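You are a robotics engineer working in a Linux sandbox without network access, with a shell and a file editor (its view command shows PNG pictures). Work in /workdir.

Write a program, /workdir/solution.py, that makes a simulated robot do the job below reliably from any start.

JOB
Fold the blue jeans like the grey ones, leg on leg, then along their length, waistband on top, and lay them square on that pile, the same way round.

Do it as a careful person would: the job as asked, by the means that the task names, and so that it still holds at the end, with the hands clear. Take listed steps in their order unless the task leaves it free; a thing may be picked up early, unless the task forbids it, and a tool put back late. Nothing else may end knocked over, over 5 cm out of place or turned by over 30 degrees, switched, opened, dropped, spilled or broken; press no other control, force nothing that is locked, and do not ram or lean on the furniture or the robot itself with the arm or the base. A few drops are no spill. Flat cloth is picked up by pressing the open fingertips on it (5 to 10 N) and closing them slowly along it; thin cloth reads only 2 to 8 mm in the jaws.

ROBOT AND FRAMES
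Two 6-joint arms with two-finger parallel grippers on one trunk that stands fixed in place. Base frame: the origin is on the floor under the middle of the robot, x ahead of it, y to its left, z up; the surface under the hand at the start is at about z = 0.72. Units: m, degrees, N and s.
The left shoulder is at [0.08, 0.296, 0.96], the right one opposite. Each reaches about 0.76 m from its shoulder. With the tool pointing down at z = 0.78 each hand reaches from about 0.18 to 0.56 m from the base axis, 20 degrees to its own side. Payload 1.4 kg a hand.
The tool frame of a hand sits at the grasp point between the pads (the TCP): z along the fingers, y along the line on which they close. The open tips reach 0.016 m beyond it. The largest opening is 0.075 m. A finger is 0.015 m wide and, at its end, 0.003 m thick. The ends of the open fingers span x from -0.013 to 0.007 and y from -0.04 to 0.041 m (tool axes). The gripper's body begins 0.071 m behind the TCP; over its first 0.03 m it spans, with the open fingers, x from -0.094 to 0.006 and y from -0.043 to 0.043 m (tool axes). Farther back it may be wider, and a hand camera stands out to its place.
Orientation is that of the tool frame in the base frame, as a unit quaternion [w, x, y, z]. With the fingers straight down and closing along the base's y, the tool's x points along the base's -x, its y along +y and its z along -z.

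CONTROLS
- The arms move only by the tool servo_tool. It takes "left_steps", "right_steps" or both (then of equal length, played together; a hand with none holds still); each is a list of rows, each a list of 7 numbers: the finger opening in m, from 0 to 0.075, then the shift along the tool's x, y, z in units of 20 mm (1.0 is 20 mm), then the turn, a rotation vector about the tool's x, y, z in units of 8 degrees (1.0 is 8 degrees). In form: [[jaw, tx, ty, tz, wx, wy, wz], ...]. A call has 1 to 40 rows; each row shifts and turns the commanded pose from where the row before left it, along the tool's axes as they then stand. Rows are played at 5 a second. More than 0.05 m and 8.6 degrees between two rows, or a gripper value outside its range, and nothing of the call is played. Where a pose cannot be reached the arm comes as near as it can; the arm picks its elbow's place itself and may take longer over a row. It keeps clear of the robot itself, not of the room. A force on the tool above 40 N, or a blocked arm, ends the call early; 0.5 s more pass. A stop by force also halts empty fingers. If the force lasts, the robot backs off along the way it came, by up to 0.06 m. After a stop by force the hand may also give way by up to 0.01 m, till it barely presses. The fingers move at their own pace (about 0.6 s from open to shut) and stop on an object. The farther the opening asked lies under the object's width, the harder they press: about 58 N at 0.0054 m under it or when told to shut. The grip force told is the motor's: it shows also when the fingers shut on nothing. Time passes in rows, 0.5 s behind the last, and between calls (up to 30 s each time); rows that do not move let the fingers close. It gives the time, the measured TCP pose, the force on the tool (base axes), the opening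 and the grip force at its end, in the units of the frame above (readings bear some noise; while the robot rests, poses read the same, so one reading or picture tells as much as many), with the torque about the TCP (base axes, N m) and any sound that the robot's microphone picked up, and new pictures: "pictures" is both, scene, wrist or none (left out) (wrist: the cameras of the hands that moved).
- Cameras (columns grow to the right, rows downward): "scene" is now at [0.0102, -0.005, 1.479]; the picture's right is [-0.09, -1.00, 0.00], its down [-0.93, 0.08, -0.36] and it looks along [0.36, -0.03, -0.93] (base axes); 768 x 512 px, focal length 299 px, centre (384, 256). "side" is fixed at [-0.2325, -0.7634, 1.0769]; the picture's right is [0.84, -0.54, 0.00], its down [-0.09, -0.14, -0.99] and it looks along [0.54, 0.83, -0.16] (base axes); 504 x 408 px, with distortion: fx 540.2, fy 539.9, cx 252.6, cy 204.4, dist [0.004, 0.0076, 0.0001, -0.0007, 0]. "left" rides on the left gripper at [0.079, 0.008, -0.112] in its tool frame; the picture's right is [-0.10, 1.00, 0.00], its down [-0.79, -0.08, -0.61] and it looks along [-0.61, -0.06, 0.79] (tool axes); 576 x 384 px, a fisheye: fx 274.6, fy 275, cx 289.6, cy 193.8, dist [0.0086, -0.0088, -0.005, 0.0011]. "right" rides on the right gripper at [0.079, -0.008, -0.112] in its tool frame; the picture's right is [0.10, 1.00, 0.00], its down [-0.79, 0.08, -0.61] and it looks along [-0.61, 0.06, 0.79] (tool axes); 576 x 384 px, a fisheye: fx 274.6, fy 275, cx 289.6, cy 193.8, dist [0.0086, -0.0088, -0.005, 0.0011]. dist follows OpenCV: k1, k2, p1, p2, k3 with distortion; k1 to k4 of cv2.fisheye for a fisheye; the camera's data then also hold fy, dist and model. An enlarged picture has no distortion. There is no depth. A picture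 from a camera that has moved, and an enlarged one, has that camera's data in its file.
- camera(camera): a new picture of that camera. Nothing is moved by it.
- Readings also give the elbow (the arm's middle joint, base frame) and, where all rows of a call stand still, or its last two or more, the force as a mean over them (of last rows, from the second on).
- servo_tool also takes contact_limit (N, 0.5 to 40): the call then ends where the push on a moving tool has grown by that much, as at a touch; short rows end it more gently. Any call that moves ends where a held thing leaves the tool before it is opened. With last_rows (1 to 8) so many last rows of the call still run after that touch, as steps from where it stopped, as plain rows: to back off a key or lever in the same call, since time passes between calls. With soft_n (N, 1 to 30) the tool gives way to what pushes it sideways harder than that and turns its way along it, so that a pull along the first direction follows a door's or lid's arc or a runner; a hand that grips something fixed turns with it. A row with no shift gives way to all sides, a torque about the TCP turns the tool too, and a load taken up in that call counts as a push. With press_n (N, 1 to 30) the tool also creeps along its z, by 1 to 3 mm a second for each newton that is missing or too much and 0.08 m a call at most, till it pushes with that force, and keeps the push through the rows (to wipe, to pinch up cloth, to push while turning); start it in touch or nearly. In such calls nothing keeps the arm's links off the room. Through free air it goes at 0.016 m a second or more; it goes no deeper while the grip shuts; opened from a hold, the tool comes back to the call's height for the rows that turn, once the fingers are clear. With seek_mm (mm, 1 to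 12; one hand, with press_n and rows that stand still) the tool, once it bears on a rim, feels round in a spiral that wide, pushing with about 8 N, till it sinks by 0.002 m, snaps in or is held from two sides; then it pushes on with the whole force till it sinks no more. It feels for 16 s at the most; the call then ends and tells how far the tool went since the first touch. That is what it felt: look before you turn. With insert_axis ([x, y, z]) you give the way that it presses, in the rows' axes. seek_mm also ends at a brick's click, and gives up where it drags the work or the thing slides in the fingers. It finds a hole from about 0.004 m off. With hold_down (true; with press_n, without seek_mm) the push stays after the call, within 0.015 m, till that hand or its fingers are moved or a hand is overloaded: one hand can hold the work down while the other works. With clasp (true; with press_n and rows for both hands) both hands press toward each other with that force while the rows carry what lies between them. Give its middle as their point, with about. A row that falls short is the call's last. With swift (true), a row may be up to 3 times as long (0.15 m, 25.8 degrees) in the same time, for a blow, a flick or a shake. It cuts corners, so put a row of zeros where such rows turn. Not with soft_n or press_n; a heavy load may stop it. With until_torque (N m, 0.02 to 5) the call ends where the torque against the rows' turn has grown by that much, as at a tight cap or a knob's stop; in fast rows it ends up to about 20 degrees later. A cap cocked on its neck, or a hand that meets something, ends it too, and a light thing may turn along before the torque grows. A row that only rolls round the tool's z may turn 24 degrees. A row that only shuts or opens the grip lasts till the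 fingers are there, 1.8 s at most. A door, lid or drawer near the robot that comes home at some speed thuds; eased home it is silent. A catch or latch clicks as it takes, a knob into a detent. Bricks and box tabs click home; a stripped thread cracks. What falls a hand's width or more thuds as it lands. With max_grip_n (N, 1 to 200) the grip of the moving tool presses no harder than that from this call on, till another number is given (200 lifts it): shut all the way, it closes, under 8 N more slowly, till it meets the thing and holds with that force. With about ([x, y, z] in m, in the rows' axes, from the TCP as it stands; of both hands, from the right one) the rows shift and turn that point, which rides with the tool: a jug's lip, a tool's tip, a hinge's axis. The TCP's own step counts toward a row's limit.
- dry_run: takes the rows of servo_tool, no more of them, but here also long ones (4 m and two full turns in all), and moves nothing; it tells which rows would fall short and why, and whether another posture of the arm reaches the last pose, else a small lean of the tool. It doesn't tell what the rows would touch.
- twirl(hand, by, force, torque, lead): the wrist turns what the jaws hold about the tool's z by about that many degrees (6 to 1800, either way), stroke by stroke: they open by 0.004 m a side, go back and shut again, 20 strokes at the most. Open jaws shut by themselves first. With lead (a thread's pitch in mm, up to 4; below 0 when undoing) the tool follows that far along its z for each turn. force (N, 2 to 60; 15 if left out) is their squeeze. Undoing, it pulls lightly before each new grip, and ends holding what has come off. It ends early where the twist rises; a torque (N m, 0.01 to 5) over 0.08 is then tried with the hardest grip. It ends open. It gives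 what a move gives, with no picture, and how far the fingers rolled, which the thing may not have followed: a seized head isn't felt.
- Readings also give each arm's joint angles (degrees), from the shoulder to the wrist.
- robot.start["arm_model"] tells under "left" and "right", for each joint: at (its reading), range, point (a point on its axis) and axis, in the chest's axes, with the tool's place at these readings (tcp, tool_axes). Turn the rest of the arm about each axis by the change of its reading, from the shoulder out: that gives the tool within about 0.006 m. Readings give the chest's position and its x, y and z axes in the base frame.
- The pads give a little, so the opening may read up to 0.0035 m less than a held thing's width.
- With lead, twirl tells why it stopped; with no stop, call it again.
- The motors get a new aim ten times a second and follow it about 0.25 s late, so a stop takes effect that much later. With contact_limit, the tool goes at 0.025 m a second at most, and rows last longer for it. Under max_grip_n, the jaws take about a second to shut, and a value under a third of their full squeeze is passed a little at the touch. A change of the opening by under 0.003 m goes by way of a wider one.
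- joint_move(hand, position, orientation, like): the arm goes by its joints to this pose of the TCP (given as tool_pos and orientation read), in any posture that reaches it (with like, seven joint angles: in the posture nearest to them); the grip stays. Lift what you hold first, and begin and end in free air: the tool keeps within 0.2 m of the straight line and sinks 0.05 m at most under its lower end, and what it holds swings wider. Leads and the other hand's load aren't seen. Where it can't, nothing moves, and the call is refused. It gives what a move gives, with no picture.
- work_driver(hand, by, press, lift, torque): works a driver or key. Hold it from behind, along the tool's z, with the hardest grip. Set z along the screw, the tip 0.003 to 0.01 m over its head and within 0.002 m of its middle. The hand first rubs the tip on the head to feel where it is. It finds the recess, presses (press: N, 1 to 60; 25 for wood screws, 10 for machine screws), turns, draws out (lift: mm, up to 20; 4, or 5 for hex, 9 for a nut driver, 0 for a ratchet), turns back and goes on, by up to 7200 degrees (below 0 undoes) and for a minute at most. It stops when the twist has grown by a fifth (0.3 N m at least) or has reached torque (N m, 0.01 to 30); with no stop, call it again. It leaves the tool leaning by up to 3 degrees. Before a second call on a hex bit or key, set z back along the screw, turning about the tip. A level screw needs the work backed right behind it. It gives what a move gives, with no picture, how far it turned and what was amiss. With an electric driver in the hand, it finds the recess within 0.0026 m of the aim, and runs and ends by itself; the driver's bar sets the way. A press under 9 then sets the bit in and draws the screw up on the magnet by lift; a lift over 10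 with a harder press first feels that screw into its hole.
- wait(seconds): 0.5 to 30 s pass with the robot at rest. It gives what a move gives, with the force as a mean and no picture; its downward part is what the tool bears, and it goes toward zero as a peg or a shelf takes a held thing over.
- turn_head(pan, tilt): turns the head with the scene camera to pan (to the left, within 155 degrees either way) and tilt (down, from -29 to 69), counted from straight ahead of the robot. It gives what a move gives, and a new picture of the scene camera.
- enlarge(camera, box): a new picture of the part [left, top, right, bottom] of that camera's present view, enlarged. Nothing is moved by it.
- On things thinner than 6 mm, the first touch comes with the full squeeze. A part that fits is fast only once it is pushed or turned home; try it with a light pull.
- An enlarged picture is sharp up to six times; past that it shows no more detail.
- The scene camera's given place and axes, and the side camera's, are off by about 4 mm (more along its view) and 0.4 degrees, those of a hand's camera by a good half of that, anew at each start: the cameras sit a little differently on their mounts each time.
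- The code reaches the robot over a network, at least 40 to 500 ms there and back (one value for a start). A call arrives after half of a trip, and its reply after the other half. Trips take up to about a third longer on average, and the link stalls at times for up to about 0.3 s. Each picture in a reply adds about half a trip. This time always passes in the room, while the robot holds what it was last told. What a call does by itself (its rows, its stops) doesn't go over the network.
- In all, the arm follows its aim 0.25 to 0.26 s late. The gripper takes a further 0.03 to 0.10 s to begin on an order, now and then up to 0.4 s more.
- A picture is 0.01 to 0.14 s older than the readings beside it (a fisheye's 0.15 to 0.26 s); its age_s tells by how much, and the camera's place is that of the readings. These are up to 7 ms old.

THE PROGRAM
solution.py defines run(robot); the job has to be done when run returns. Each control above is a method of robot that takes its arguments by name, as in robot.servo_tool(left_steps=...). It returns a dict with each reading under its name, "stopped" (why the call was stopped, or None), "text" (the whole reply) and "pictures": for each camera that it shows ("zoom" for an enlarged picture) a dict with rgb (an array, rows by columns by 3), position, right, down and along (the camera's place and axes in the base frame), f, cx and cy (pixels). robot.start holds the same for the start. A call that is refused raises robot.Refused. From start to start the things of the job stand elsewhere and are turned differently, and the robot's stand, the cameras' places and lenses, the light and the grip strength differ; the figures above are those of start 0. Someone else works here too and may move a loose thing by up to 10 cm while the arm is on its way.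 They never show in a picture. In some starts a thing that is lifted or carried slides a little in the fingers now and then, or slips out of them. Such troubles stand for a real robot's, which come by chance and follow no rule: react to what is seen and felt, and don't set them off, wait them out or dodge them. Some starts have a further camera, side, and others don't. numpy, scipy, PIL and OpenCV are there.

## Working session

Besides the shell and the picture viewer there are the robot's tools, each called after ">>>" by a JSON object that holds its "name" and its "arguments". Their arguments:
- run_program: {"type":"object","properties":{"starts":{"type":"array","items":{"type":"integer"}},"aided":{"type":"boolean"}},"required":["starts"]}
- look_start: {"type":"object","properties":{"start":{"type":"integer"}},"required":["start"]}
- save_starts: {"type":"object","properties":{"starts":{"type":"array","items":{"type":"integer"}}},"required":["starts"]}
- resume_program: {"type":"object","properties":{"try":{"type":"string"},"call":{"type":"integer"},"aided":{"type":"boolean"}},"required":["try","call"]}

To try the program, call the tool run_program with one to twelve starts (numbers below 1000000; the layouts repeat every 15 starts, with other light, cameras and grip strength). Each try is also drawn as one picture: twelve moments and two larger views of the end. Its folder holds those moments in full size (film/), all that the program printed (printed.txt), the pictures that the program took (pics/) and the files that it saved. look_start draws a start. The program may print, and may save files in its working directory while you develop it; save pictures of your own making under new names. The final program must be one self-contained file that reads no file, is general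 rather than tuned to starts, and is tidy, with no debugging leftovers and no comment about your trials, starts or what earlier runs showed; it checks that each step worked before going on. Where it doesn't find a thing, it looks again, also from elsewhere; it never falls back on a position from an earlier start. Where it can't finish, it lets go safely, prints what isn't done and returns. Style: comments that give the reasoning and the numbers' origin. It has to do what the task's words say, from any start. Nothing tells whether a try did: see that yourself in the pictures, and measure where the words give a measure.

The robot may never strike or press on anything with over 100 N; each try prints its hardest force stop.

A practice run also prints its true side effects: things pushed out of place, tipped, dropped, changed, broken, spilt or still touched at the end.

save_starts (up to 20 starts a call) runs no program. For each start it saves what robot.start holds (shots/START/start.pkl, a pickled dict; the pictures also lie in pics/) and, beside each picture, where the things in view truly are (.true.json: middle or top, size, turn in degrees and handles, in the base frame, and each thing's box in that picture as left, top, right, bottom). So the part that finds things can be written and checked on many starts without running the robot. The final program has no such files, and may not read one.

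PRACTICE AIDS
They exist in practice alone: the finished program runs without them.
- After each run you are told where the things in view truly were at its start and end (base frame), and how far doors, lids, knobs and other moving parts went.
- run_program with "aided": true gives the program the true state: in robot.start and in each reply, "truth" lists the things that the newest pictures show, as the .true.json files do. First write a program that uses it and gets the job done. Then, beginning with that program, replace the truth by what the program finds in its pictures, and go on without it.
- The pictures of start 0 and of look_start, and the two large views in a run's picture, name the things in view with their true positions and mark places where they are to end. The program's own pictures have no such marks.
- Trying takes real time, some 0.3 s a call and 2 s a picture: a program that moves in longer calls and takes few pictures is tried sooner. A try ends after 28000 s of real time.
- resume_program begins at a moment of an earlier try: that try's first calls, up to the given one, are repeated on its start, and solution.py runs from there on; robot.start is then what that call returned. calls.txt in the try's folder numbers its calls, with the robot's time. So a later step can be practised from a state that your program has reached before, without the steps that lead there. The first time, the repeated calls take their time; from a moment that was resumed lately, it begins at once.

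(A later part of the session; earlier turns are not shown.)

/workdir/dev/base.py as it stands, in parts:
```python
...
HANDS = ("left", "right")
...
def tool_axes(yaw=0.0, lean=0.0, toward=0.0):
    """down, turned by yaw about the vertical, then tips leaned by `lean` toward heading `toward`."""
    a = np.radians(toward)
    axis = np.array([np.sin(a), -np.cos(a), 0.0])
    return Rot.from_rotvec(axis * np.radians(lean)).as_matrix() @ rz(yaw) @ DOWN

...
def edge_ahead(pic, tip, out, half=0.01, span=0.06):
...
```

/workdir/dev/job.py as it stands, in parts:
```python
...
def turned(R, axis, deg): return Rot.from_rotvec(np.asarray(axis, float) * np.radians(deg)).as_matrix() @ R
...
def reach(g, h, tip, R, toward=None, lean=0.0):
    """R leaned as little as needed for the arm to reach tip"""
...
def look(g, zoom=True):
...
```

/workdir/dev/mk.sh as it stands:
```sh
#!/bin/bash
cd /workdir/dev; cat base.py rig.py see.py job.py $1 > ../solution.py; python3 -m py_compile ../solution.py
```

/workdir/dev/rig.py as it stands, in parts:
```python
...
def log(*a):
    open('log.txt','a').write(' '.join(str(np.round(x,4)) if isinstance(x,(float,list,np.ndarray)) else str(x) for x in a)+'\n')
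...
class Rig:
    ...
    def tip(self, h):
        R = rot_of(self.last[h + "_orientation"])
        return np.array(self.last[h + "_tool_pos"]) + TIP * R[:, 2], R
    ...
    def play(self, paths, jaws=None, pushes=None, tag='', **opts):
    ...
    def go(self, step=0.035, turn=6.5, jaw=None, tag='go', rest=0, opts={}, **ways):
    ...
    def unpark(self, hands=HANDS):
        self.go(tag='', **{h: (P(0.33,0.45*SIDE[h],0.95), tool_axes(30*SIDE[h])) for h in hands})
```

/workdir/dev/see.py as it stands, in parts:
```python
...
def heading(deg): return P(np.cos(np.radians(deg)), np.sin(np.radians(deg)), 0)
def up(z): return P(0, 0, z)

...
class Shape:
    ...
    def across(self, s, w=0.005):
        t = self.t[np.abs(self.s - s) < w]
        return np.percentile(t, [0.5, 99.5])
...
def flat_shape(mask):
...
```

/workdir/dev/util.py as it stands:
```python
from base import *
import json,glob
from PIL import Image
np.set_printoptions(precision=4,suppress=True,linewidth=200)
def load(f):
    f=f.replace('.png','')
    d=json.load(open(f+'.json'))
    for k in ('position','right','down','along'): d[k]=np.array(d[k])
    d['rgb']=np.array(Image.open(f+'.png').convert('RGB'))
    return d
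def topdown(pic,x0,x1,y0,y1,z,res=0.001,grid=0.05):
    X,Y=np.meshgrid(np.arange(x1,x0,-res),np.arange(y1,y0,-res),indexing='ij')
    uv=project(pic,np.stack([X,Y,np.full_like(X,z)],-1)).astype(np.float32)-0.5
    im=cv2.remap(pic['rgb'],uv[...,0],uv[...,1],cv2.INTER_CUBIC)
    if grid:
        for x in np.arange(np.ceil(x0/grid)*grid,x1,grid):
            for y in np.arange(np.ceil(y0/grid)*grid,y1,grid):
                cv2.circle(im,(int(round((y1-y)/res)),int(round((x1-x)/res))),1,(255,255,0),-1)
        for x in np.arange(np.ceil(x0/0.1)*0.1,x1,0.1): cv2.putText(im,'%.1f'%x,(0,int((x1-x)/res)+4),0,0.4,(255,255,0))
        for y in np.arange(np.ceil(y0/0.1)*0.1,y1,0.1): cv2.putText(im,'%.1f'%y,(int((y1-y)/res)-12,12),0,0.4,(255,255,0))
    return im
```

>>> {"name": "run_program", "arguments": {"starts": [0,1,3,4,5,6,8,9,10,11,12,13], "aided": true}}

```text
start 0: the program ran to its end; ended at 38 s after 17 calls; force stops 0; side effects: none; picture: runs/017_start0/film.png
truly, at the start (base frame, m): blue jeans middle [0.417, 0.023, 0.724]
truly, at the end (base frame, m): blue jeans middle [0.295, 0.003, 0.725]; folded grey jeans middle [0.358, -0.507, 0.76], turned -88.0 degrees; folded grey jeans middle [0.366, -0.505, 0.733], turned -91.0 degrees; gold baseball topper middle [0.191, -0.952, 0.763], turned 45.0 degrees
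solution.py:87: RuntimeWarning: All-NaN slice encountered
  b = np.nanmedian(b, 1)

start 1: the program ran to its end; ended at 46 s after 17 calls; force stops 0; side effects: none; picture: runs/017_start1/film.png
truly, at the start (base frame, m): blue jeans middle [0.417, 0.023, 0.724]
truly, at the end (base frame, m): blue jeans middle [0.335, 0.0, 0.727]; folded grey jeans middle [0.349, -0.503, 0.76], turned -76.0 degrees; folded grey jeans middle [0.357, -0.5, 0.733], turned -79.0 degrees; gold baseball topper middle [0.191, -0.952, 0.763], turned 45.0 degrees

start 3: the program ran to its end; ended at 42 s after 20 calls; force stops 0; side effects: none; picture: runs/017_start3/film.png
truly, at the start (base frame, m): blue jeans middle [0.487, 0.023, 0.724]
truly, at the end (base frame, m): blue jeans middle [0.373, 0.03, 0.729]; folded grey jeans middle [0.408, -0.523, 0.76], turned -92.0 degrees; folded grey jeans middle [0.416, -0.522, 0.733], turned -95.0 degrees

start 4: the program ran to its end; ended at 38 s after 17 calls; force stops 0; side effects: none; picture: runs/017_start4/film.png
truly, at the start (base frame, m): blue jeans middle [0.452, 0.129, 0.724]; folded grey jeans middle [0.423, -0.393, 0.76], turned -100.0 degrees; folded grey jeans middle [0.432, -0.394, 0.733], turned -102.0 degrees
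truly, at the end (base frame, m): blue jeans middle [0.336, 0.134, 0.729]; gold baseball topper middle [0.226, -0.846, 0.763], turned 45.0 degrees; gold acorn nut middle [0.322, -0.842, 0.74], turned 45.0 degrees; folded grey jeans middle [0.423, -0.393, 0.76], turned -100.0 degrees

start 5: the program ran to its end; ended at 39 s after 19 calls; force stops 0; side effects: none; picture: runs/017_start5/film.png
truly, at the start (base frame, m): blue jeans middle [0.417, -0.048, 0.724]
truly, at the end (base frame, m): blue jeans middle [0.372, -0.012, 0.726]; folded grey jeans middle [0.375, -0.574, 0.76], turned -112.0 degrees; folded grey jeans middle [0.383, -0.576, 0.733], turned -115.0 degrees

start 6: the program ran to its end; ended at 41 s after 19 calls; force stops 0; side effects: none; picture: runs/017_start6/film.png
truly, at the start (base frame, m): blue jeans middle [0.452, -0.012, 0.724]; folded grey jeans middle [0.413, -0.549, 0.76], turned -87.0 degrees; folded grey jeans middle [0.421, -0.548, 0.733], turned -89.0 degrees
truly, at the end (base frame, m): blue jeans middle [0.403, 0.026, 0.726]; folded grey jeans middle [0.413, -0.549, 0.76], turned -87.0 degrees; folded grey jeans middle [0.421, -0.548, 0.733], turned -89.0 degrees

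start 8: the program ran to its end; ended at 48 s after 19 calls; force stops 0; side effects: none; picture: runs/017_start8/film.png
truly, at the start (base frame, m): blue jeans middle [0.523, 0.059, 0.724]; folded grey jeans middle [0.506, -0.446, 0.76], turned -105.0 degrees
truly, at the end (base frame, m): blue jeans middle [0.448, 0.044, 0.727]; gold baseball topper middle [0.297, -0.917, 0.763], turned 45.0 degrees
solution.py:87: RuntimeWarning: All-NaN slice encountered
  b = np.nanmedian(b, 1)

start 9: the program ran to its end; ended at 44 s after 19 calls; force stops 0; side effects: none; picture: runs/017_start9/film.png
truly, at the start (base frame, m): blue jeans middle [0.452, -0.012, 0.724]
truly, at the end (base frame, m): blue jeans middle [0.382, -0.025, 0.726]; folded grey jeans middle [0.381, -0.554, 0.76], turned -91.0 degrees; folded grey jeans middle [0.389, -0.553, 0.733], turned -94.0 degrees

start 10: the program ran to its end; ended at 40 s after 17 calls; force stops 0; side effects: none; picture: runs/017_start10/film.png
truly, at the start (base frame, m): blue jeans middle [0.417, 0.023, 0.724]
truly, at the end (base frame, m): blue jeans middle [0.281, 0.033, 0.726]; folded grey jeans middle [0.405, -0.505, 0.76], turned -108.0 degrees; folded grey jeans middle [0.413, -0.507, 0.733], turned -110.0 degrees; gold baseball topper middle [0.191, -0.952, 0.763], turned 45.0 degrees

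start 11: the program ran to its end; ended at 46 s after 20 calls; force stops 0; side effects: none; picture: runs/017_start11/film.png
truly, at the start (base frame, m): blue jeans middle [0.487, 0.023, 0.724]
truly, at the end (base frame, m): blue jeans middle [0.367, 0.031, 0.729]; folded grey jeans middle [0.466, -0.465, 0.76], turned -111.0 degrees

start 12: the program ran to its end; ended at 48 s after 19 calls; force stops 0; side effects: none; picture: runs/017_start12/film.png
truly, at the start (base frame, m): blue jeans middle [0.417, 0.023, 0.724]
truly, at the end (base frame, m): blue jeans middle [0.295, 0.027, 0.729]; folded grey jeans middle [0.393, -0.493, 0.76], turned -94.0 degrees; folded grey jeans middle [0.401, -0.493, 0.733], turned -97.0 degrees; gold baseball topper middle [0.191, -0.952, 0.763], turned 45.0 degrees

start 13: the program ran to its end; ended at 46 s after 19 calls; force stops 0; side effects: none; picture: runs/017_start13/film.png
truly, at the start (base frame, m): blue jeans middle [0.417, 0.023, 0.724]; folded grey jeans middle [0.382, -0.49, 0.76], turned -81.0 degrees; folded grey jeans middle [0.39, -0.488, 0.733], turned -83.0 degrees
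truly, at the end (base frame, m): blue jeans middle [0.343, 0.001, 0.727]; folded grey jeans middle [0.382, -0.49, 0.76], turned -81.0 degrees; folded grey jeans middle [0.39, -0.488, 0.733], turned -83.0 degrees
```

```bash
cd /workdir/dev; python3 grid.py 017 -1 3 0.00135; for s in 0 1 3 4 5 6 8 9 10 11 12 13; do echo "== $s"; grep -v down ../runs/017_start$s/log.txt | sed 's/F \[.*\] err/err/; s/settle//; s/edge //; s/side //; s/0\.0/./g' | cut -c1-110| tr -s ' ' | tr '\n' '|'; echo; done
```

```text
== 0
 l .08 .13 err [-1. -2. 1.] z 0.724 lean 20| r -.01 .05 err [-3. 3. -1.] z 0.722 lean 20| l -.06 -.05 err [-2. 1. 0.] z 0.723 lean 20| r -.04 .05 err [-1. 3. -1.] z 0.722 lean 20| l -.00 .01 err [ 0. -1. 1.] z 0.724 lean 20| r -.00 .04 err [-1. 5. -1.] z 0.722 lean 20| w [.02 .051]| off [.018 .079 0. ] [-.057 -.029 0. ]| TEXT ['stopped in row 7 (left hand): the held thing left the tool; the commanded pose is now the measured o| w [.004 .05 ]| land l .40 .40| land r .40 .40|
== 1
 l .07 .15 err [-3. -4. -4.] z 0.719 lean 20| r .05 -.04 err [-3. 0. 2.] z 0.725 lean 19| l -.05 -.06 err [-3. 1. -5.] z 0.718 lean 20| r -.01 -.03 err [-2. -3. 2.] z 0.725 lean 20| l -.00 .03 err [-1. -2. -4.] z 0.719 lean 20| r -.02 -.03 err [-1. -3. 2.] z 0.725 lean 20| w [0. .053]| off [.001 .092 0. ] [.018 .047 0. ]| w [0. .049]| land l -.22 -.40| land r .05 -.01|
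== 3
 l -.07 .12 err [-4. -0. 6.] z 0.729 lean 34| r -.08 .01 err [2. 4. 6.] z 0.729 lean 37| l .03 .07 err [-2. -5. 6.] z 0.729 lean 34| r -.05 -.00 err [1. 2. 5.] z 0.728 lean 35| l -.09 -.10 err [-3. 2. 6.] z 0.729 lean 34| r .01 -.01 err [0. 2. 5.] z 0.728 lean 33| l .05 -.08 err [-2. 7. 6.] z 0.729 lean 32| r -.00 -.00 err [4. 2. 6.] z 0.729 lean 33| w [.018 .082]| off [-.101 .052 0. ] [-.105 .028 0. ]| w [.018 .079]| land l -.22 -.37| land r -.03 .01|
== 4
 l .03 .05 err [-4. -2. 3.] z 0.726 lean 25| r -.07 .05 err [-1. 1. -0.] z 0.723 lean 30| l -.04 .05 err [ 2. -1. 3.] z 0.726 lean 26| r .02 .04 err [ 1. 3. -0.] z 0.723 lean 28| l .01 .04 err [ 0. -1. 3.] z 0.726 lean 26| r .02 .04 err [-1. 2. -0.] z 0.723 lean 28| w [.03 .03]| off [-.033 .055 0. ] [-.07 -.057 0. ]| w [.029 .028]| land l -.10 -.35| land r .04 -.01|
== 5
 l .21 -.06 err [-5. -4. 4.] z 0.727 lean 19| r .16 .12 err [-3. 3. -1.] z 0.722 lean 20| l -.05 .01 err [ 0. -5. 4.] z 0.727 lean 20| r -.04 .05 err [-2. 5. -2.] z 0.721 lean 19| l .09 -.03 err [-5. -4. 3.] z 0.726 lean 19| r .00 -.04 err [-2. 1. -1.] z 0.722 lean 20| l -.02 -.01 err [-4. -4. 4.] z 0.727 lean 20| r .00 -.05 err [-0. 1. -1.] z 0.722 lean 20| w [.058 0. ]| off [ .166 -.063 0. ] [ .108 -.119 0. ]| w [.028 0. ]| land l .06 .03| land r .15 .04|
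== 6
 l -.01 .01 err [-3. -1. 1.] z 0.724 lean 28| r .06 .06 err [-2. 2. 5.] z 0.728 lean 26| l -.03 .01 err [-1. -1. 0.] z 0.723 lean 28| r .04 .06 err [-1. 4. 6.] z 0.729 lean 28| l .04 -.03 err [-4. 1. 1.] z 0.724 lean 26| r -.02 -.03 err [0. 1. 6.] z 0.729 lean 28| l -.02 .03 err [-2. -1. 0.] z 0.723 lean 28| r -.03 -.04 err [2. 0. 6.] z 0.729 lean 28| w [.035 0. ]| off [-.036 -.014 0. ] [ .083 -.068 0. ]| w [.035 0. ]| land l .00 -.13| land r .16 -.03|
== 8
 l .08 .33 err [ 5. -3. 14.] z 0.737 lean 41| r .13 .06 err [-3. 2. -5.] z 0.718 lean 40| l -.26 -.13 err [ 7. 2. 15.] z 0.738 lean 44| r -.08 .07 err [-2. 5. -5.] z 0.718 lean 44| l .16 -.04 err [ 8. 5. 12.] z 0.735 lean 38| r .07 -.07 err [-2. -2. -5.] z 0.718 lean 42| l -.12 .01 err [ 9. 2. 14.] z 0.737 lean 42| r -.05 -.07 err [-2. -5. -5.] z 0.718 lean 44| w [0. .03]| off [-.052 .117 0. ] [ .042 -.035 0. ]| w [0. .03]| land l -.37 -.40| land r .03 .04|
== 9
 l -.09 .15 err [-2. -1. -1.] z 0.722 lean 28| r .13 .08 err [-1. 1. 6.] z 0.729 lean 26| l -.03 -.04 err [-3. 0. -1.] z 0.722 lean 24| r .03 .08 err [1. 5. 7.] z 0.730 lean 30| l -.05 -.04 err [ 1. 2. -0.] z 0.723 lean 24| r .01 -.08 err [ 1. -2. 7.] z 0.730 lean 30| l .05 .03 err [-1. 1. -1.] z 0.722 lean 22| r -.05 -.03 err [ 3. -2. 7.] z 0.730 lean 31| w [.001 .02 ]| off [-.135 .051 0. ] [ .137 -.067 0. ]| w [.001 .02 ]| land l -.22 -.40| land r .18 -.06|
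== 10
 l -.03 .04 err [-3. -3. 1.] z 0.724 lean 20| r -.07 -.01 err [-6. 3. -1.] z 0.722 lean 19| l -.02 .02 err [-3. -3. 2.] z 0.725 lean 20| r -.06 -.01 err [-1. 1. -1.] z 0.722 lean 20| l -.02 .02 err [-4. -4. 1.] z 0.724 lean 20| r .01 -.01 err [-1. 0. -1.] z 0.722 lean 20| w [.028 .045]| off [-.061 -.029 0. ] [-.125 .043 0. ]| w [.03 .045]| land l -.03 -.02| land r .01 .08|
== 11
 l -.08 -.13 err [-0. -4. -2.] z 0.721 lean 36| r -.12 .11 err [-4. 4. -1.] z 0.722 lean 36| l .08 -.02 err [-6. -4. -1.] z 0.722 lean 33| r .00 -.02 err [-2. -0. -1.] z 0.722 lean 32| l -.05 -.01 err [-1. -4. -1.] z 0.722 lean 36| r -.02 -.02 err [ 0. 0. -1.] z 0.722 lean 32| l .05 -.04 err [-5. -1. -1.] z 0.722 lean 34| r -.02 -.01 err [-0. 1. -1.] z 0.722 lean 32| w [.015 .035]| off [-.068 -.213 0. ] [-.148 -.08 0. ]| w [.015 .035]| land l -.05 -.30| land r -.05 .05|
== 12
 l .06 .21 err [-3. -2. -2.] z 0.721 lean 20| r .11 -.01 err [-1. 3. 0.] z 0.723 lean 20| l -.07 -.07 err [-4. 2. -2.] z 0.721 lean 19| r .01 -.01 err [-4. 1. 1.] z 0.724 lean 19| l .01 .02 err [-2. 0. -2.] z 0.721 lean 20| r -.04 -.01 err [-1. 2. 1.] z 0.724 lean 20| l .01 .02 err [-2. 1. -2.] z 0.721 lean 20| r -.01 -.01 err [-1. 1. 1.] z 0.724 lean 20| w [.053 .056]| off [-.02 .159 0. ] [.056 .038 0. ]| w [.02 .054]| land l -.01 -.34| land r .11 -.01|
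== 13
 l -.00 .05 err [-5. -3. -5.] z 0.718 lean 20| r .07 .07 err [-2. 1. 4.] z 0.727 lean 20| l -.02 .05 err [-3. -2. -5.] z 0.718 lean 20| r .03 .05 err [-3. 3. 4.] z 0.727 lean 19| l -.02 .05 err [-4. -3. -5.] z 0.718 lean 20| r -.06 -.04 err [ 1. -3. 4.] z 0.727 lean 20| l -.02 .05 err [-3. -3. -5.] z 0.718 lean 20| r .12 -.05 err [-7. -4. 4.] z 0.727 lean 19| w [0. .063]| off [-.056 .012 0. ] [ .085 -.067 0. ]| w [0. .034]| land l -.09 -.40| land r .12 -.09|
```

View /workdir/pics/m.png

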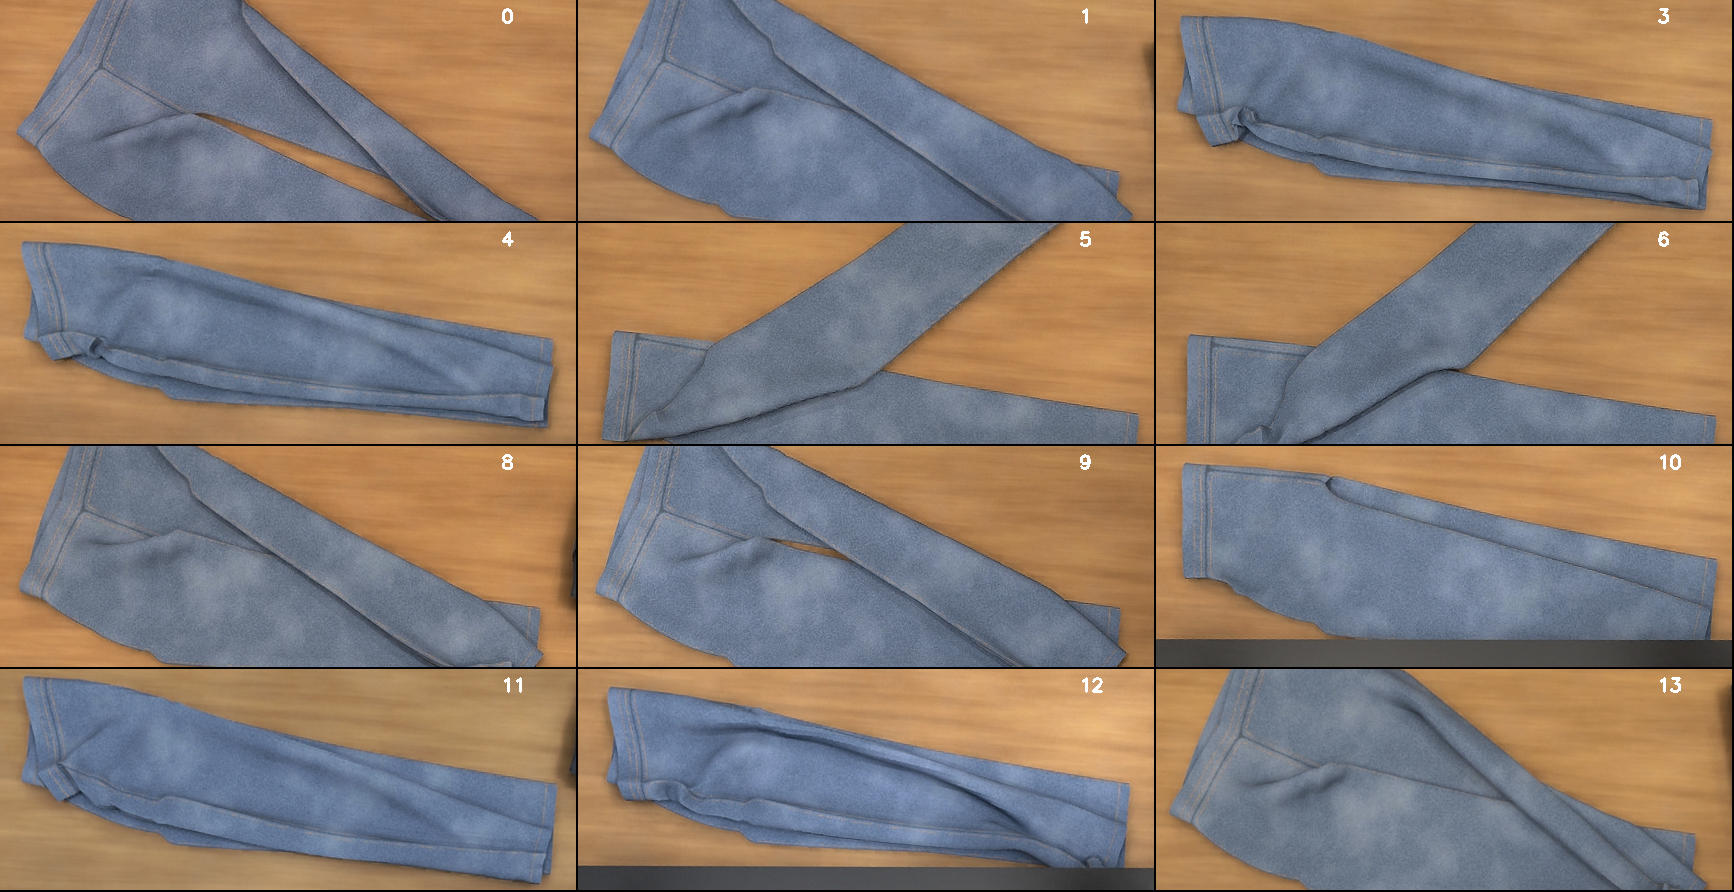

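```bash
cd /workdir; python3 - <<'E'
from PIL import Image
import glob
rows=[]
for s,h in ((1,'left'),(9,'left'),(13,'left'),(5,'right'),(6,'right'),(10,'left'),(10,'right'),(12,'left')):
    fs=sorted(glob.glob(f'runs/017_start{s}/pics/*_{h}.png'))[-5:-3]
    rows.append([Image.open(f).convert('RGB').crop((170,70,410,250)).resize((420,315),Image.LANCZOS).point(lambda v:min(255,int(v*1.5))) for f in fs])
W=Image.new('RGB',(420*4,315*4))
for k,r in enumerate(rows):
    for j,i in enumerate(r): W.paste(i,((k%2*2+j)*420,k//2*315))
W.save('pics/m.png')
E
```

```text
(no output)
```

View /workdir/pics/m.png

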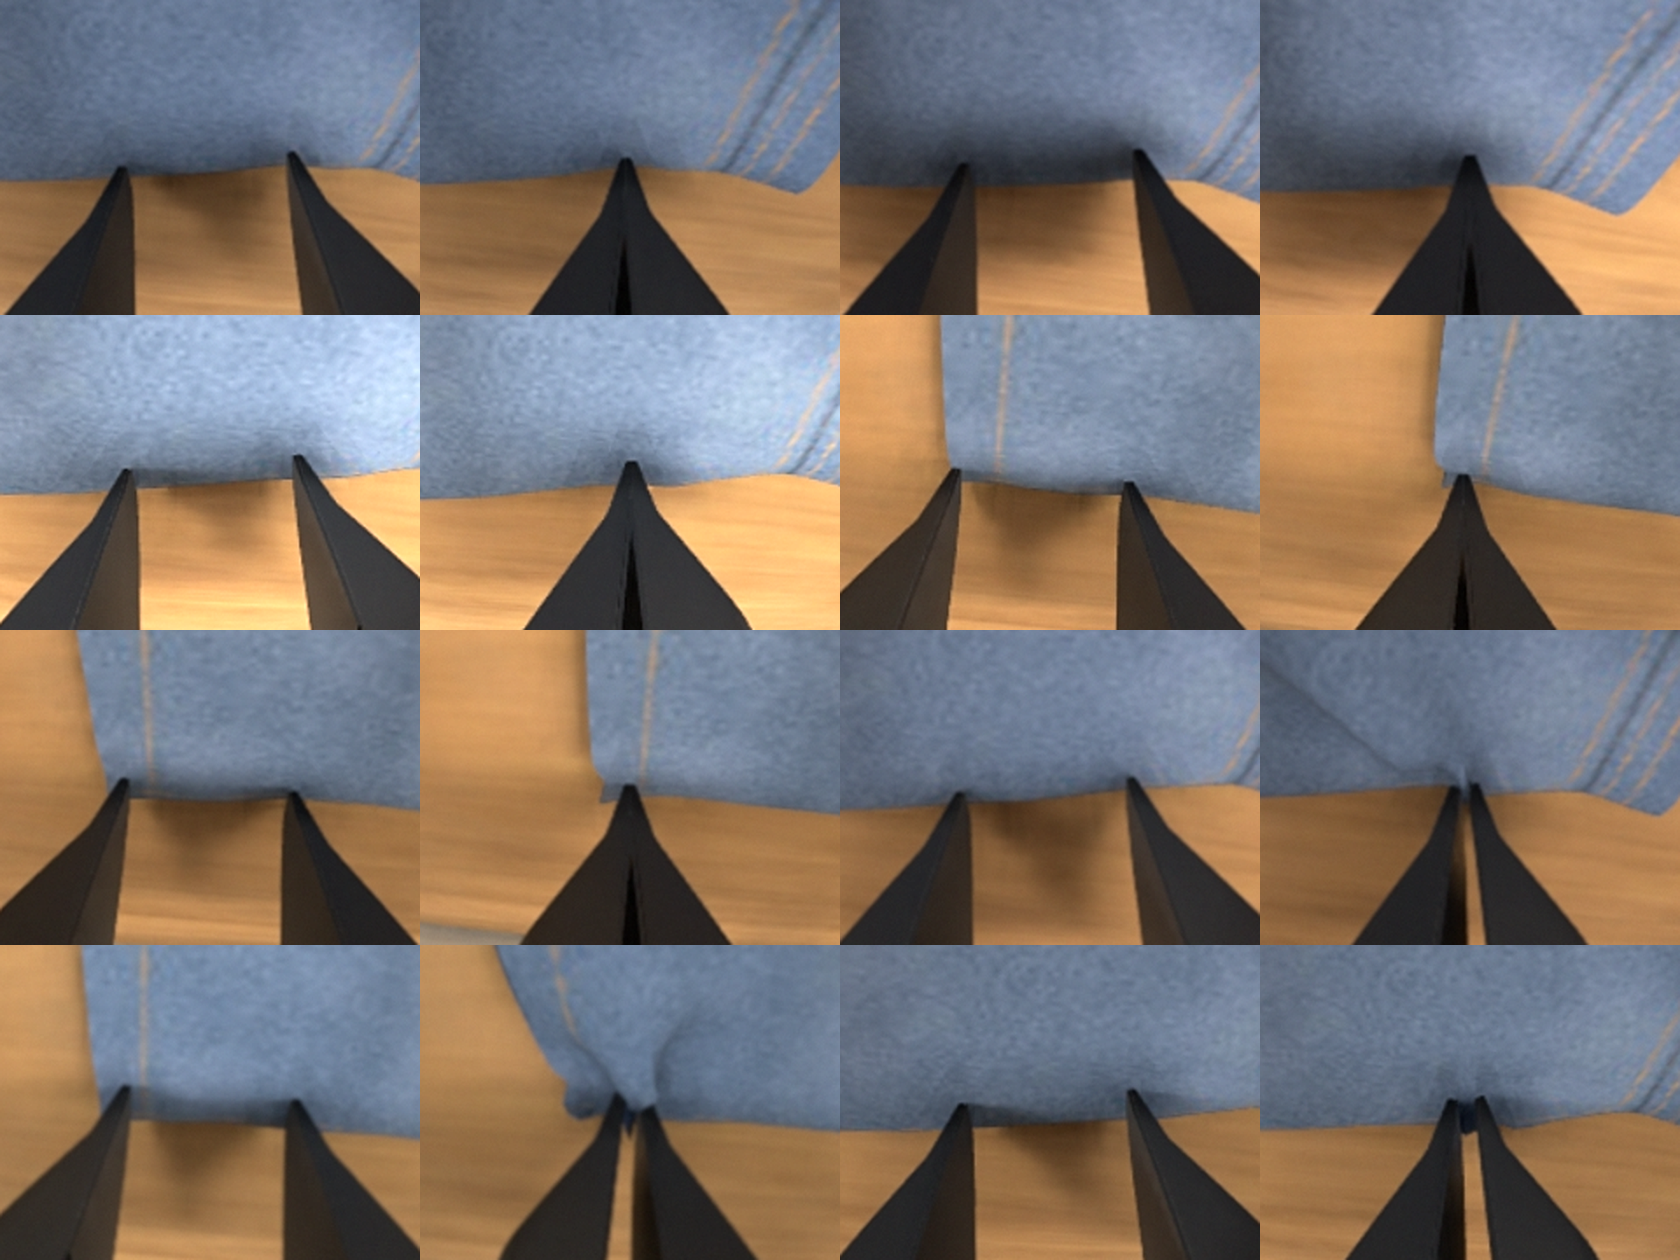

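```bash
cd /workdir/dev; cat > exp13.py <<'E'
def run(robot):
    import warnings; warnings.simplefilter('ignore')
    g=Rig(robot); rng=np.random.default_rng(int(robot.start['pictures']['scene']['f']*10))
    robot.turn_head(pan=-5,tilt=60)
    v=look(g,False); sh=flat_shape(v.blue)
    edge = lambda s: sh.across(sh.s0 + s)[1] - sh.mid
    yaw = sh.head + 90; S={'left':0.085,'right':sh.length-0.045}
    yl = np.degrees(np.arctan2(edge(0.105) - edge(0.065), 0.04)); Y={'left':yaw+yl,'right':yaw}
    E={h:sh.at(sh.s0+S[h],sh.mid+edge(S[h]),0.003) for h in HANDS}
    R0={h:reach(g,h,E[h],tool_axes(Y[h]),Y[h],20) for h in HANDS}
    g.unpark(); g.go(**{h:(E[h]+up(0.05),R0[h]) for h in HANDS},jaw=0.05,tag='')
    for k in range(13):
        jaw=rng.choice([0.04,0.055,0.07]); speed=rng.choice([0.004,0.008]); wig=rng.choice([0,3])
        Q={h:dict(inset=rng.choice([0.007,0.011,0.015]),f=rng.choice([3,5,8,11]),roll=rng.choice([-5,0,0,5])) for h in HANDS}
        at={h:E[h]-heading(Y[h])*Q[h]['inset'] for h in HANDS}; R={h:turned(R0[h],heading(Y[h]),Q[h]['roll']) for h in HANDS}
        for h in HANDS: g.hand[h].jaw=jaw
        r=g.play({h:[(at[h]+up(z),R[h]) for z in (0.03,0.022,0.014,0.006,0,0,0,0)] for h in HANDS},None,{h:[up(-a*Q[h]['f']) for a in (0,0,0,0,0,0.6,1,1)] for h in HANDS},pictures='wrist')
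        e={h:edge_ahead(r['pictures'][h],g.tip(h)[0],heading(Y[h])) for h in HANDS}; F={h:r[h+'_force'][2] for h in HANDS}; TQ={h:float(np.dot(r[h+'_ft_torque'],heading(Y[h]))) for h in HANDS}
        for h in HANDS: E[h]=E[h]+heading(Y[h])*np.clip(e[h]-Q[h]['inset'],-0.02,0.02)*(0.9 if k==0 else 0.6)
        w=w2={h:-1 for h in HANDS}
        if k:
            n=int(np.ceil(jaw/speed)); u=np.r_[np.arange(1,n+1)/n,1,1]
            r=g.play({h:[(at[h]+up(-0.0005*(i%2==0)),turned(R[h],heading(Y[h]),wig*np.sin(i*np.pi/2)*(1-a))) for i,a in enumerate(u)] for h in HANDS},{h:list(jaw*(1-u)) for h in HANDS})
            w={h:r[h+'_gripper_width'] for h in HANDS}
            r=g.play({h:[(at[h]+up(z),R[h]) for z in (0.01,0.03,0.04)] for h in HANDS},None,{h:[up(0)]*3 for h in HANDS})
            w2={h:r[h+'_gripper_width'] for h in HANDS}
            g.play({h:[(at[h]+up(z),R[h]) for z in (0.02,0.005,0,0.001,0,0.001,0,0.001)] for h in HANDS},{h:[0,0,0,jaw*.3,jaw*.6,jaw*.9,jaw,jaw] for h in HANDS},{h:[up(-f) for f in (0,0,2,2,2,2,2,0)] for h in HANDS})
        for h in HANDS: log('T',k,h[0],jaw,speed,wig,Q[h]['f'],Q[h]['roll'],'%.4f'%e[h],F[h],'%.2f'%TQ[h],w[h],w2[h])
    g.go(**{h:(E[h]+up(0.06),R0[h]) for h in HANDS},tag='')
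    look(g)
E
./mk.sh exp13.py; python3 fake.py 0 2>&1 | tail -4
```

```text
start 0 time 132 calls 58
```

>>> {"name": "run_program", "arguments": {"starts": [0,1,3,4,5,6,8,9,10,11,12,13], "aided": true}}

```text
start 0: the program ran to its end; ended at 135 s after 58 calls; force stops 0; side effects: none; picture: runs/018_start0/film.png
truly, at the start (base frame, m): blue jeans middle [0.417, 0.023, 0.724]
truly, at the end (base frame, m): blue jeans middle [0.466, 0.012, 0.724]; folded grey jeans middle [0.358, -0.507, 0.76], turned -88.0 degrees; folded grey jeans middle [0.366, -0.505, 0.733], turned -91.0 degrees; gold baseball topper middle [0.191, -0.952, 0.763], turned 45.0 degrees

start 1: the program ran to its end; ended at 152 s after 58 calls; force stops 1, the hardest at 40 N; side effects: none; picture: runs/018_start1/film.png
truly, at the start (base frame, m): blue jeans middle [0.417, 0.023, 0.724]
truly, at the end (base frame, m): blue jeans middle [0.453, 0.026, 0.724]; folded grey jeans middle [0.349, -0.503, 0.76], turned -76.0 degrees; folded grey jeans middle [0.357, -0.5, 0.733], turned -79.0 degrees; gold baseball topper middle [0.191, -0.952, 0.763], turned 45.0 degrees

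start 3: the program ran to its end; ended at 145 s after 58 calls; force stops 1, the hardest at 40 N; side effects: none; picture: runs/018_start3/film.png
truly, at the start (base frame, m): blue jeans middle [0.487, 0.023, 0.724]
truly, at the end (base frame, m): blue jeans middle [0.545, 0.031, 0.725]; folded grey jeans middle [0.408, -0.523, 0.76], turned -92.0 degrees; folded grey jeans middle [0.416, -0.522, 0.733], turned -95.0 degrees

start 4: the program ran to its end; ended at 128 s after 58 calls; force stops 0; side effects: none; picture: runs/018_start4/film.png
truly, at the start (base frame, m): blue jeans middle [0.452, 0.129, 0.724]; folded grey jeans middle [0.423, -0.393, 0.76], turned -100.0 degrees; folded grey jeans middle [0.432, -0.394, 0.733], turned -102.0 degrees
truly, at the end (base frame, m): blue jeans middle [0.497, 0.14, 0.724]; gold baseball topper middle [0.226, -0.846, 0.763], turned 45.0 degrees; gold acorn nut middle [0.322, -0.842, 0.74], turned 45.0 degrees; folded grey jeans middle [0.423, -0.393, 0.76], turned -100.0 degrees

start 5: the program ran to its end; ended at 128 s after 58 calls; force stops 1, the hardest at 40 N; side effects: none; picture: runs/018_start5/film.png
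truly, at the start (base frame, m): blue jeans middle [0.417, -0.048, 0.724]
truly, at the end (base frame, m): blue jeans middle [0.445, -0.06, 0.724]; folded grey jeans middle [0.375, -0.574, 0.76], turned -112.0 degrees; folded grey jeans middle [0.383, -0.576, 0.733], turned -115.0 degrees

start 6: the program ran to its end; ended at 132 s after 58 calls; force stops 0; side effects: none; picture: runs/018_start6/film.png
truly, at the start (base frame, m): blue jeans middle [0.452, -0.012, 0.724]; folded grey jeans middle [0.413, -0.549, 0.76], turned -87.0 degrees; folded grey jeans middle [0.421, -0.548, 0.733], turned -89.0 degrees
truly, at the end (base frame, m): blue jeans middle [0.487, -0.023, 0.724]; folded grey jeans middle [0.413, -0.549, 0.76], turned -87.0 degrees; folded grey jeans middle [0.421, -0.548, 0.733], turned -89.0 degrees

start 8: the program ran to its end; ended at 154 s after 58 calls; force stops 0; side effects: none; picture: runs/018_start8/film.png
truly, at the start (base frame, m): blue jeans middle [0.523, 0.059, 0.724]; folded grey jeans middle [0.506, -0.446, 0.76], turned -105.0 degrees
truly, at the end (base frame, m): blue jeans middle [0.625, 0.089, 0.724]; gold baseball topper middle [0.297, -0.917, 0.763], turned 45.0 degrees

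start 9: the program ran to its end; ended at 146 s after 58 calls; force stops 1, the hardest at 40 N; side effects: none; picture: runs/018_start9/film.png
truly, at the start (base frame, m): blue jeans middle [0.452, -0.012, 0.724]
truly, at the end (base frame, m): blue jeans middle [0.519, -0.013, 0.724]; folded grey jeans middle [0.381, -0.554, 0.76], turned -91.0 degrees; folded grey jeans middle [0.389, -0.553, 0.733], turned -94.0 degrees

start 10: the program ran to its end; ended at 139 s after 58 calls; force stops 0; side effects: none; picture: runs/018_start10/film.png
truly, at the start (base frame, m): blue jeans middle [0.417, 0.023, 0.724]
truly, at the end (base frame, m): blue jeans middle [0.449, 0.006, 0.724]; folded grey jeans middle [0.405, -0.505, 0.76], turned -108.0 degrees; folded grey jeans middle [0.413, -0.507, 0.733], turned -110.0 degrees; gold baseball topper middle [0.191, -0.952, 0.763], turned 45.0 degrees

start 11: the program ran to its end; ended at 138 s after 58 calls; force stops 0; side effects: none; picture: runs/018_start11/film.png
truly, at the start (base frame, m): blue jeans middle [0.487, 0.023, 0.724]
truly, at the end (base frame, m): blue jeans middle [0.526, 0.01, 0.724]; folded grey jeans middle [0.466, -0.465, 0.76], turned -111.0 degrees

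start 12: the program ran to its end; ended at 164 s after 58 calls; force stops 0; side effects: none; picture: runs/018_start12/film.png
truly, at the start (base frame, m): blue jeans middle [0.417, 0.023, 0.724]
truly, at the end (base frame, m): blue jeans middle [0.482, 0.013, 0.724]; folded grey jeans middle [0.393, -0.493, 0.76], turned -94.0 degrees; folded grey jeans middle [0.401, -0.493, 0.733], turned -97.0 degrees; gold baseball topper middle [0.191, -0.952, 0.763], turned 45.0 degrees

start 13: the program ran to its end; ended at 144 s after 58 calls; force stops 0; side effects: none; picture: runs/018_start13/film.png
truly, at the start (base frame, m): blue jeans middle [0.417, 0.023, 0.724]; folded grey jeans middle [0.382, -0.49, 0.76], turned -81.0 degrees; folded grey jeans middle [0.39, -0.488, 0.733], turned -83.0 degrees
truly, at the end (base frame, m): blue jeans middle [0.45, 0.018, 0.724]; folded grey jeans middle [0.382, -0.49, 0.76], turned -81.0 degrees; folded grey jeans middle [0.39, -0.488, 0.733], turned -83.0 degrees
```

```bash
cd /workdir/dev; cat > pinchstat.py <<'E'
import glob,re,numpy as np,sys
D=[]
for d in glob.glob('/workdir/runs/%s_*'%sys.argv[1]):
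    s=int(re.findall(r'start(\d+)',d)[0])
    for l in open(d+'/log.txt'):
        a=l.split()
        if a[0]=='T' and a[1]!='0': D.append([s,int(a[1]),a[2]=='r']+list(map(float,a[3:])))
D=np.array(D); n='start k right jaw speed wig f roll e F tq w w2'.split(); C={k:D[:,i] for i,k in enumerate(n)}
ok=C['w2']>=0.002
C['ins']=np.digitize(C['e'],[0.003,0.007,0.011,0.015]); C['Fb']=np.digitize(C['F'],[6,9,12,15,18])
print(len(D),ok.mean())
for k in 'start jaw speed wig f roll ins Fb'.split():
    for hand in (0,1):
        print(k,'LR'[hand],' '.join('%g:%d/%d(%.1f)'%(v,ok[m].sum(),m.sum(),1000*np.median(C['w2'][m])) for v in np.unique(C[k]) for m in [(C[k]==v)&(C['right']==hand)] if m.any()))
print('f x ins'); 
for f in np.unique(C['f']): print(f,' '.join('%d/%d'%(ok[m].sum(),m.sum()) for i in range(5) for m in [(C['f']==f)&(C['ins']==i)]), 'F %.1f'%np.median(C['F'][C['f']==f]))
E
python3 pinchstat.py 018
```

```text
288 0.8159722222222222
start L 0:5/12(0.3) 1:7/12(2.3) 3:12/12(3.8) 4:9/12(2.3) 5:11/12(3.2) 6:12/12(3.6) 8:3/12(0.2) 9:12/12(3.1) 10:4/12(1.6) 11:9/12(2.9) 12:12/12(4.0) 13:10/12(2.4)
start R 0:11/12(3.8) 1:10/12(4.5) 3:8/12(4.5) 4:12/12(4.3) 5:11/12(3.9) 6:12/12(4.1) 8:8/12(3.0) 9:9/12(4.3) 10:12/12(4.4) 11:12/12(5.3) 12:12/12(6.3) 13:12/12(4.9)
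jaw L 0.04:36/53(2.4) 0.055:34/46(2.9) 0.07:36/45(3.3)
jaw R 0.04:44/53(4.1) 0.055:45/46(4.5) 0.07:40/45(4.5)
speed L 0.004:48/66(2.9) 0.008:58/78(2.9)
speed R 0.004:59/66(4.3) 0.008:70/78(4.5)
wig L 0:45/66(2.9) 3:61/78(3.0)
wig R 0:61/66(4.4) 3:68/78(4.2)
f L 3:26/35(3.3) 5:32/45(2.5) 8:24/33(2.6) 11:24/31(3.1)
f R 3:30/33(4.3) 5:35/42(4.2) 8:34/37(4.3) 11:30/32(4.5)
roll L -5:24/46(2.1) 0:58/71(3.1) 5:24/27(3.5)
roll R -5:34/37(4.2) 0:77/83(4.5) 5:18/24(4.0)
ins L 0:3/4(3.3) 1:5/8(2.0) 2:10/15(2.3) 3:14/21(3.1) 4:74/96(3.0)
ins R 0:3/3(6.0) 1:6/6(3.6) 2:9/12(3.8) 3:17/17(4.3) 4:94/106(4.5)
Fb L 0:4/6(3.2) 1:25/34(2.9) 2:33/41(3.1) 3:25/36(2.4) 4:18/25(3.2) 5:1/2(1.8)
Fb R 0:7/8(4.6) 1:33/37(4.2) 2:34/36(4.5) 3:34/36(4.4) 4:20/24(4.2) 5:1/3(0.1)
f x ins
3.0 1/1 3/3 6/9 8/9 38/46 F 7.2
5.0 2/3 6/7 4/8 10/13 45/56 F 9.5
8.0 2/2 2/4 6/6 7/8 41/50 F 12.9
11.0 1/1 0/0 3/4 6/8 44/50 F 15.5
```

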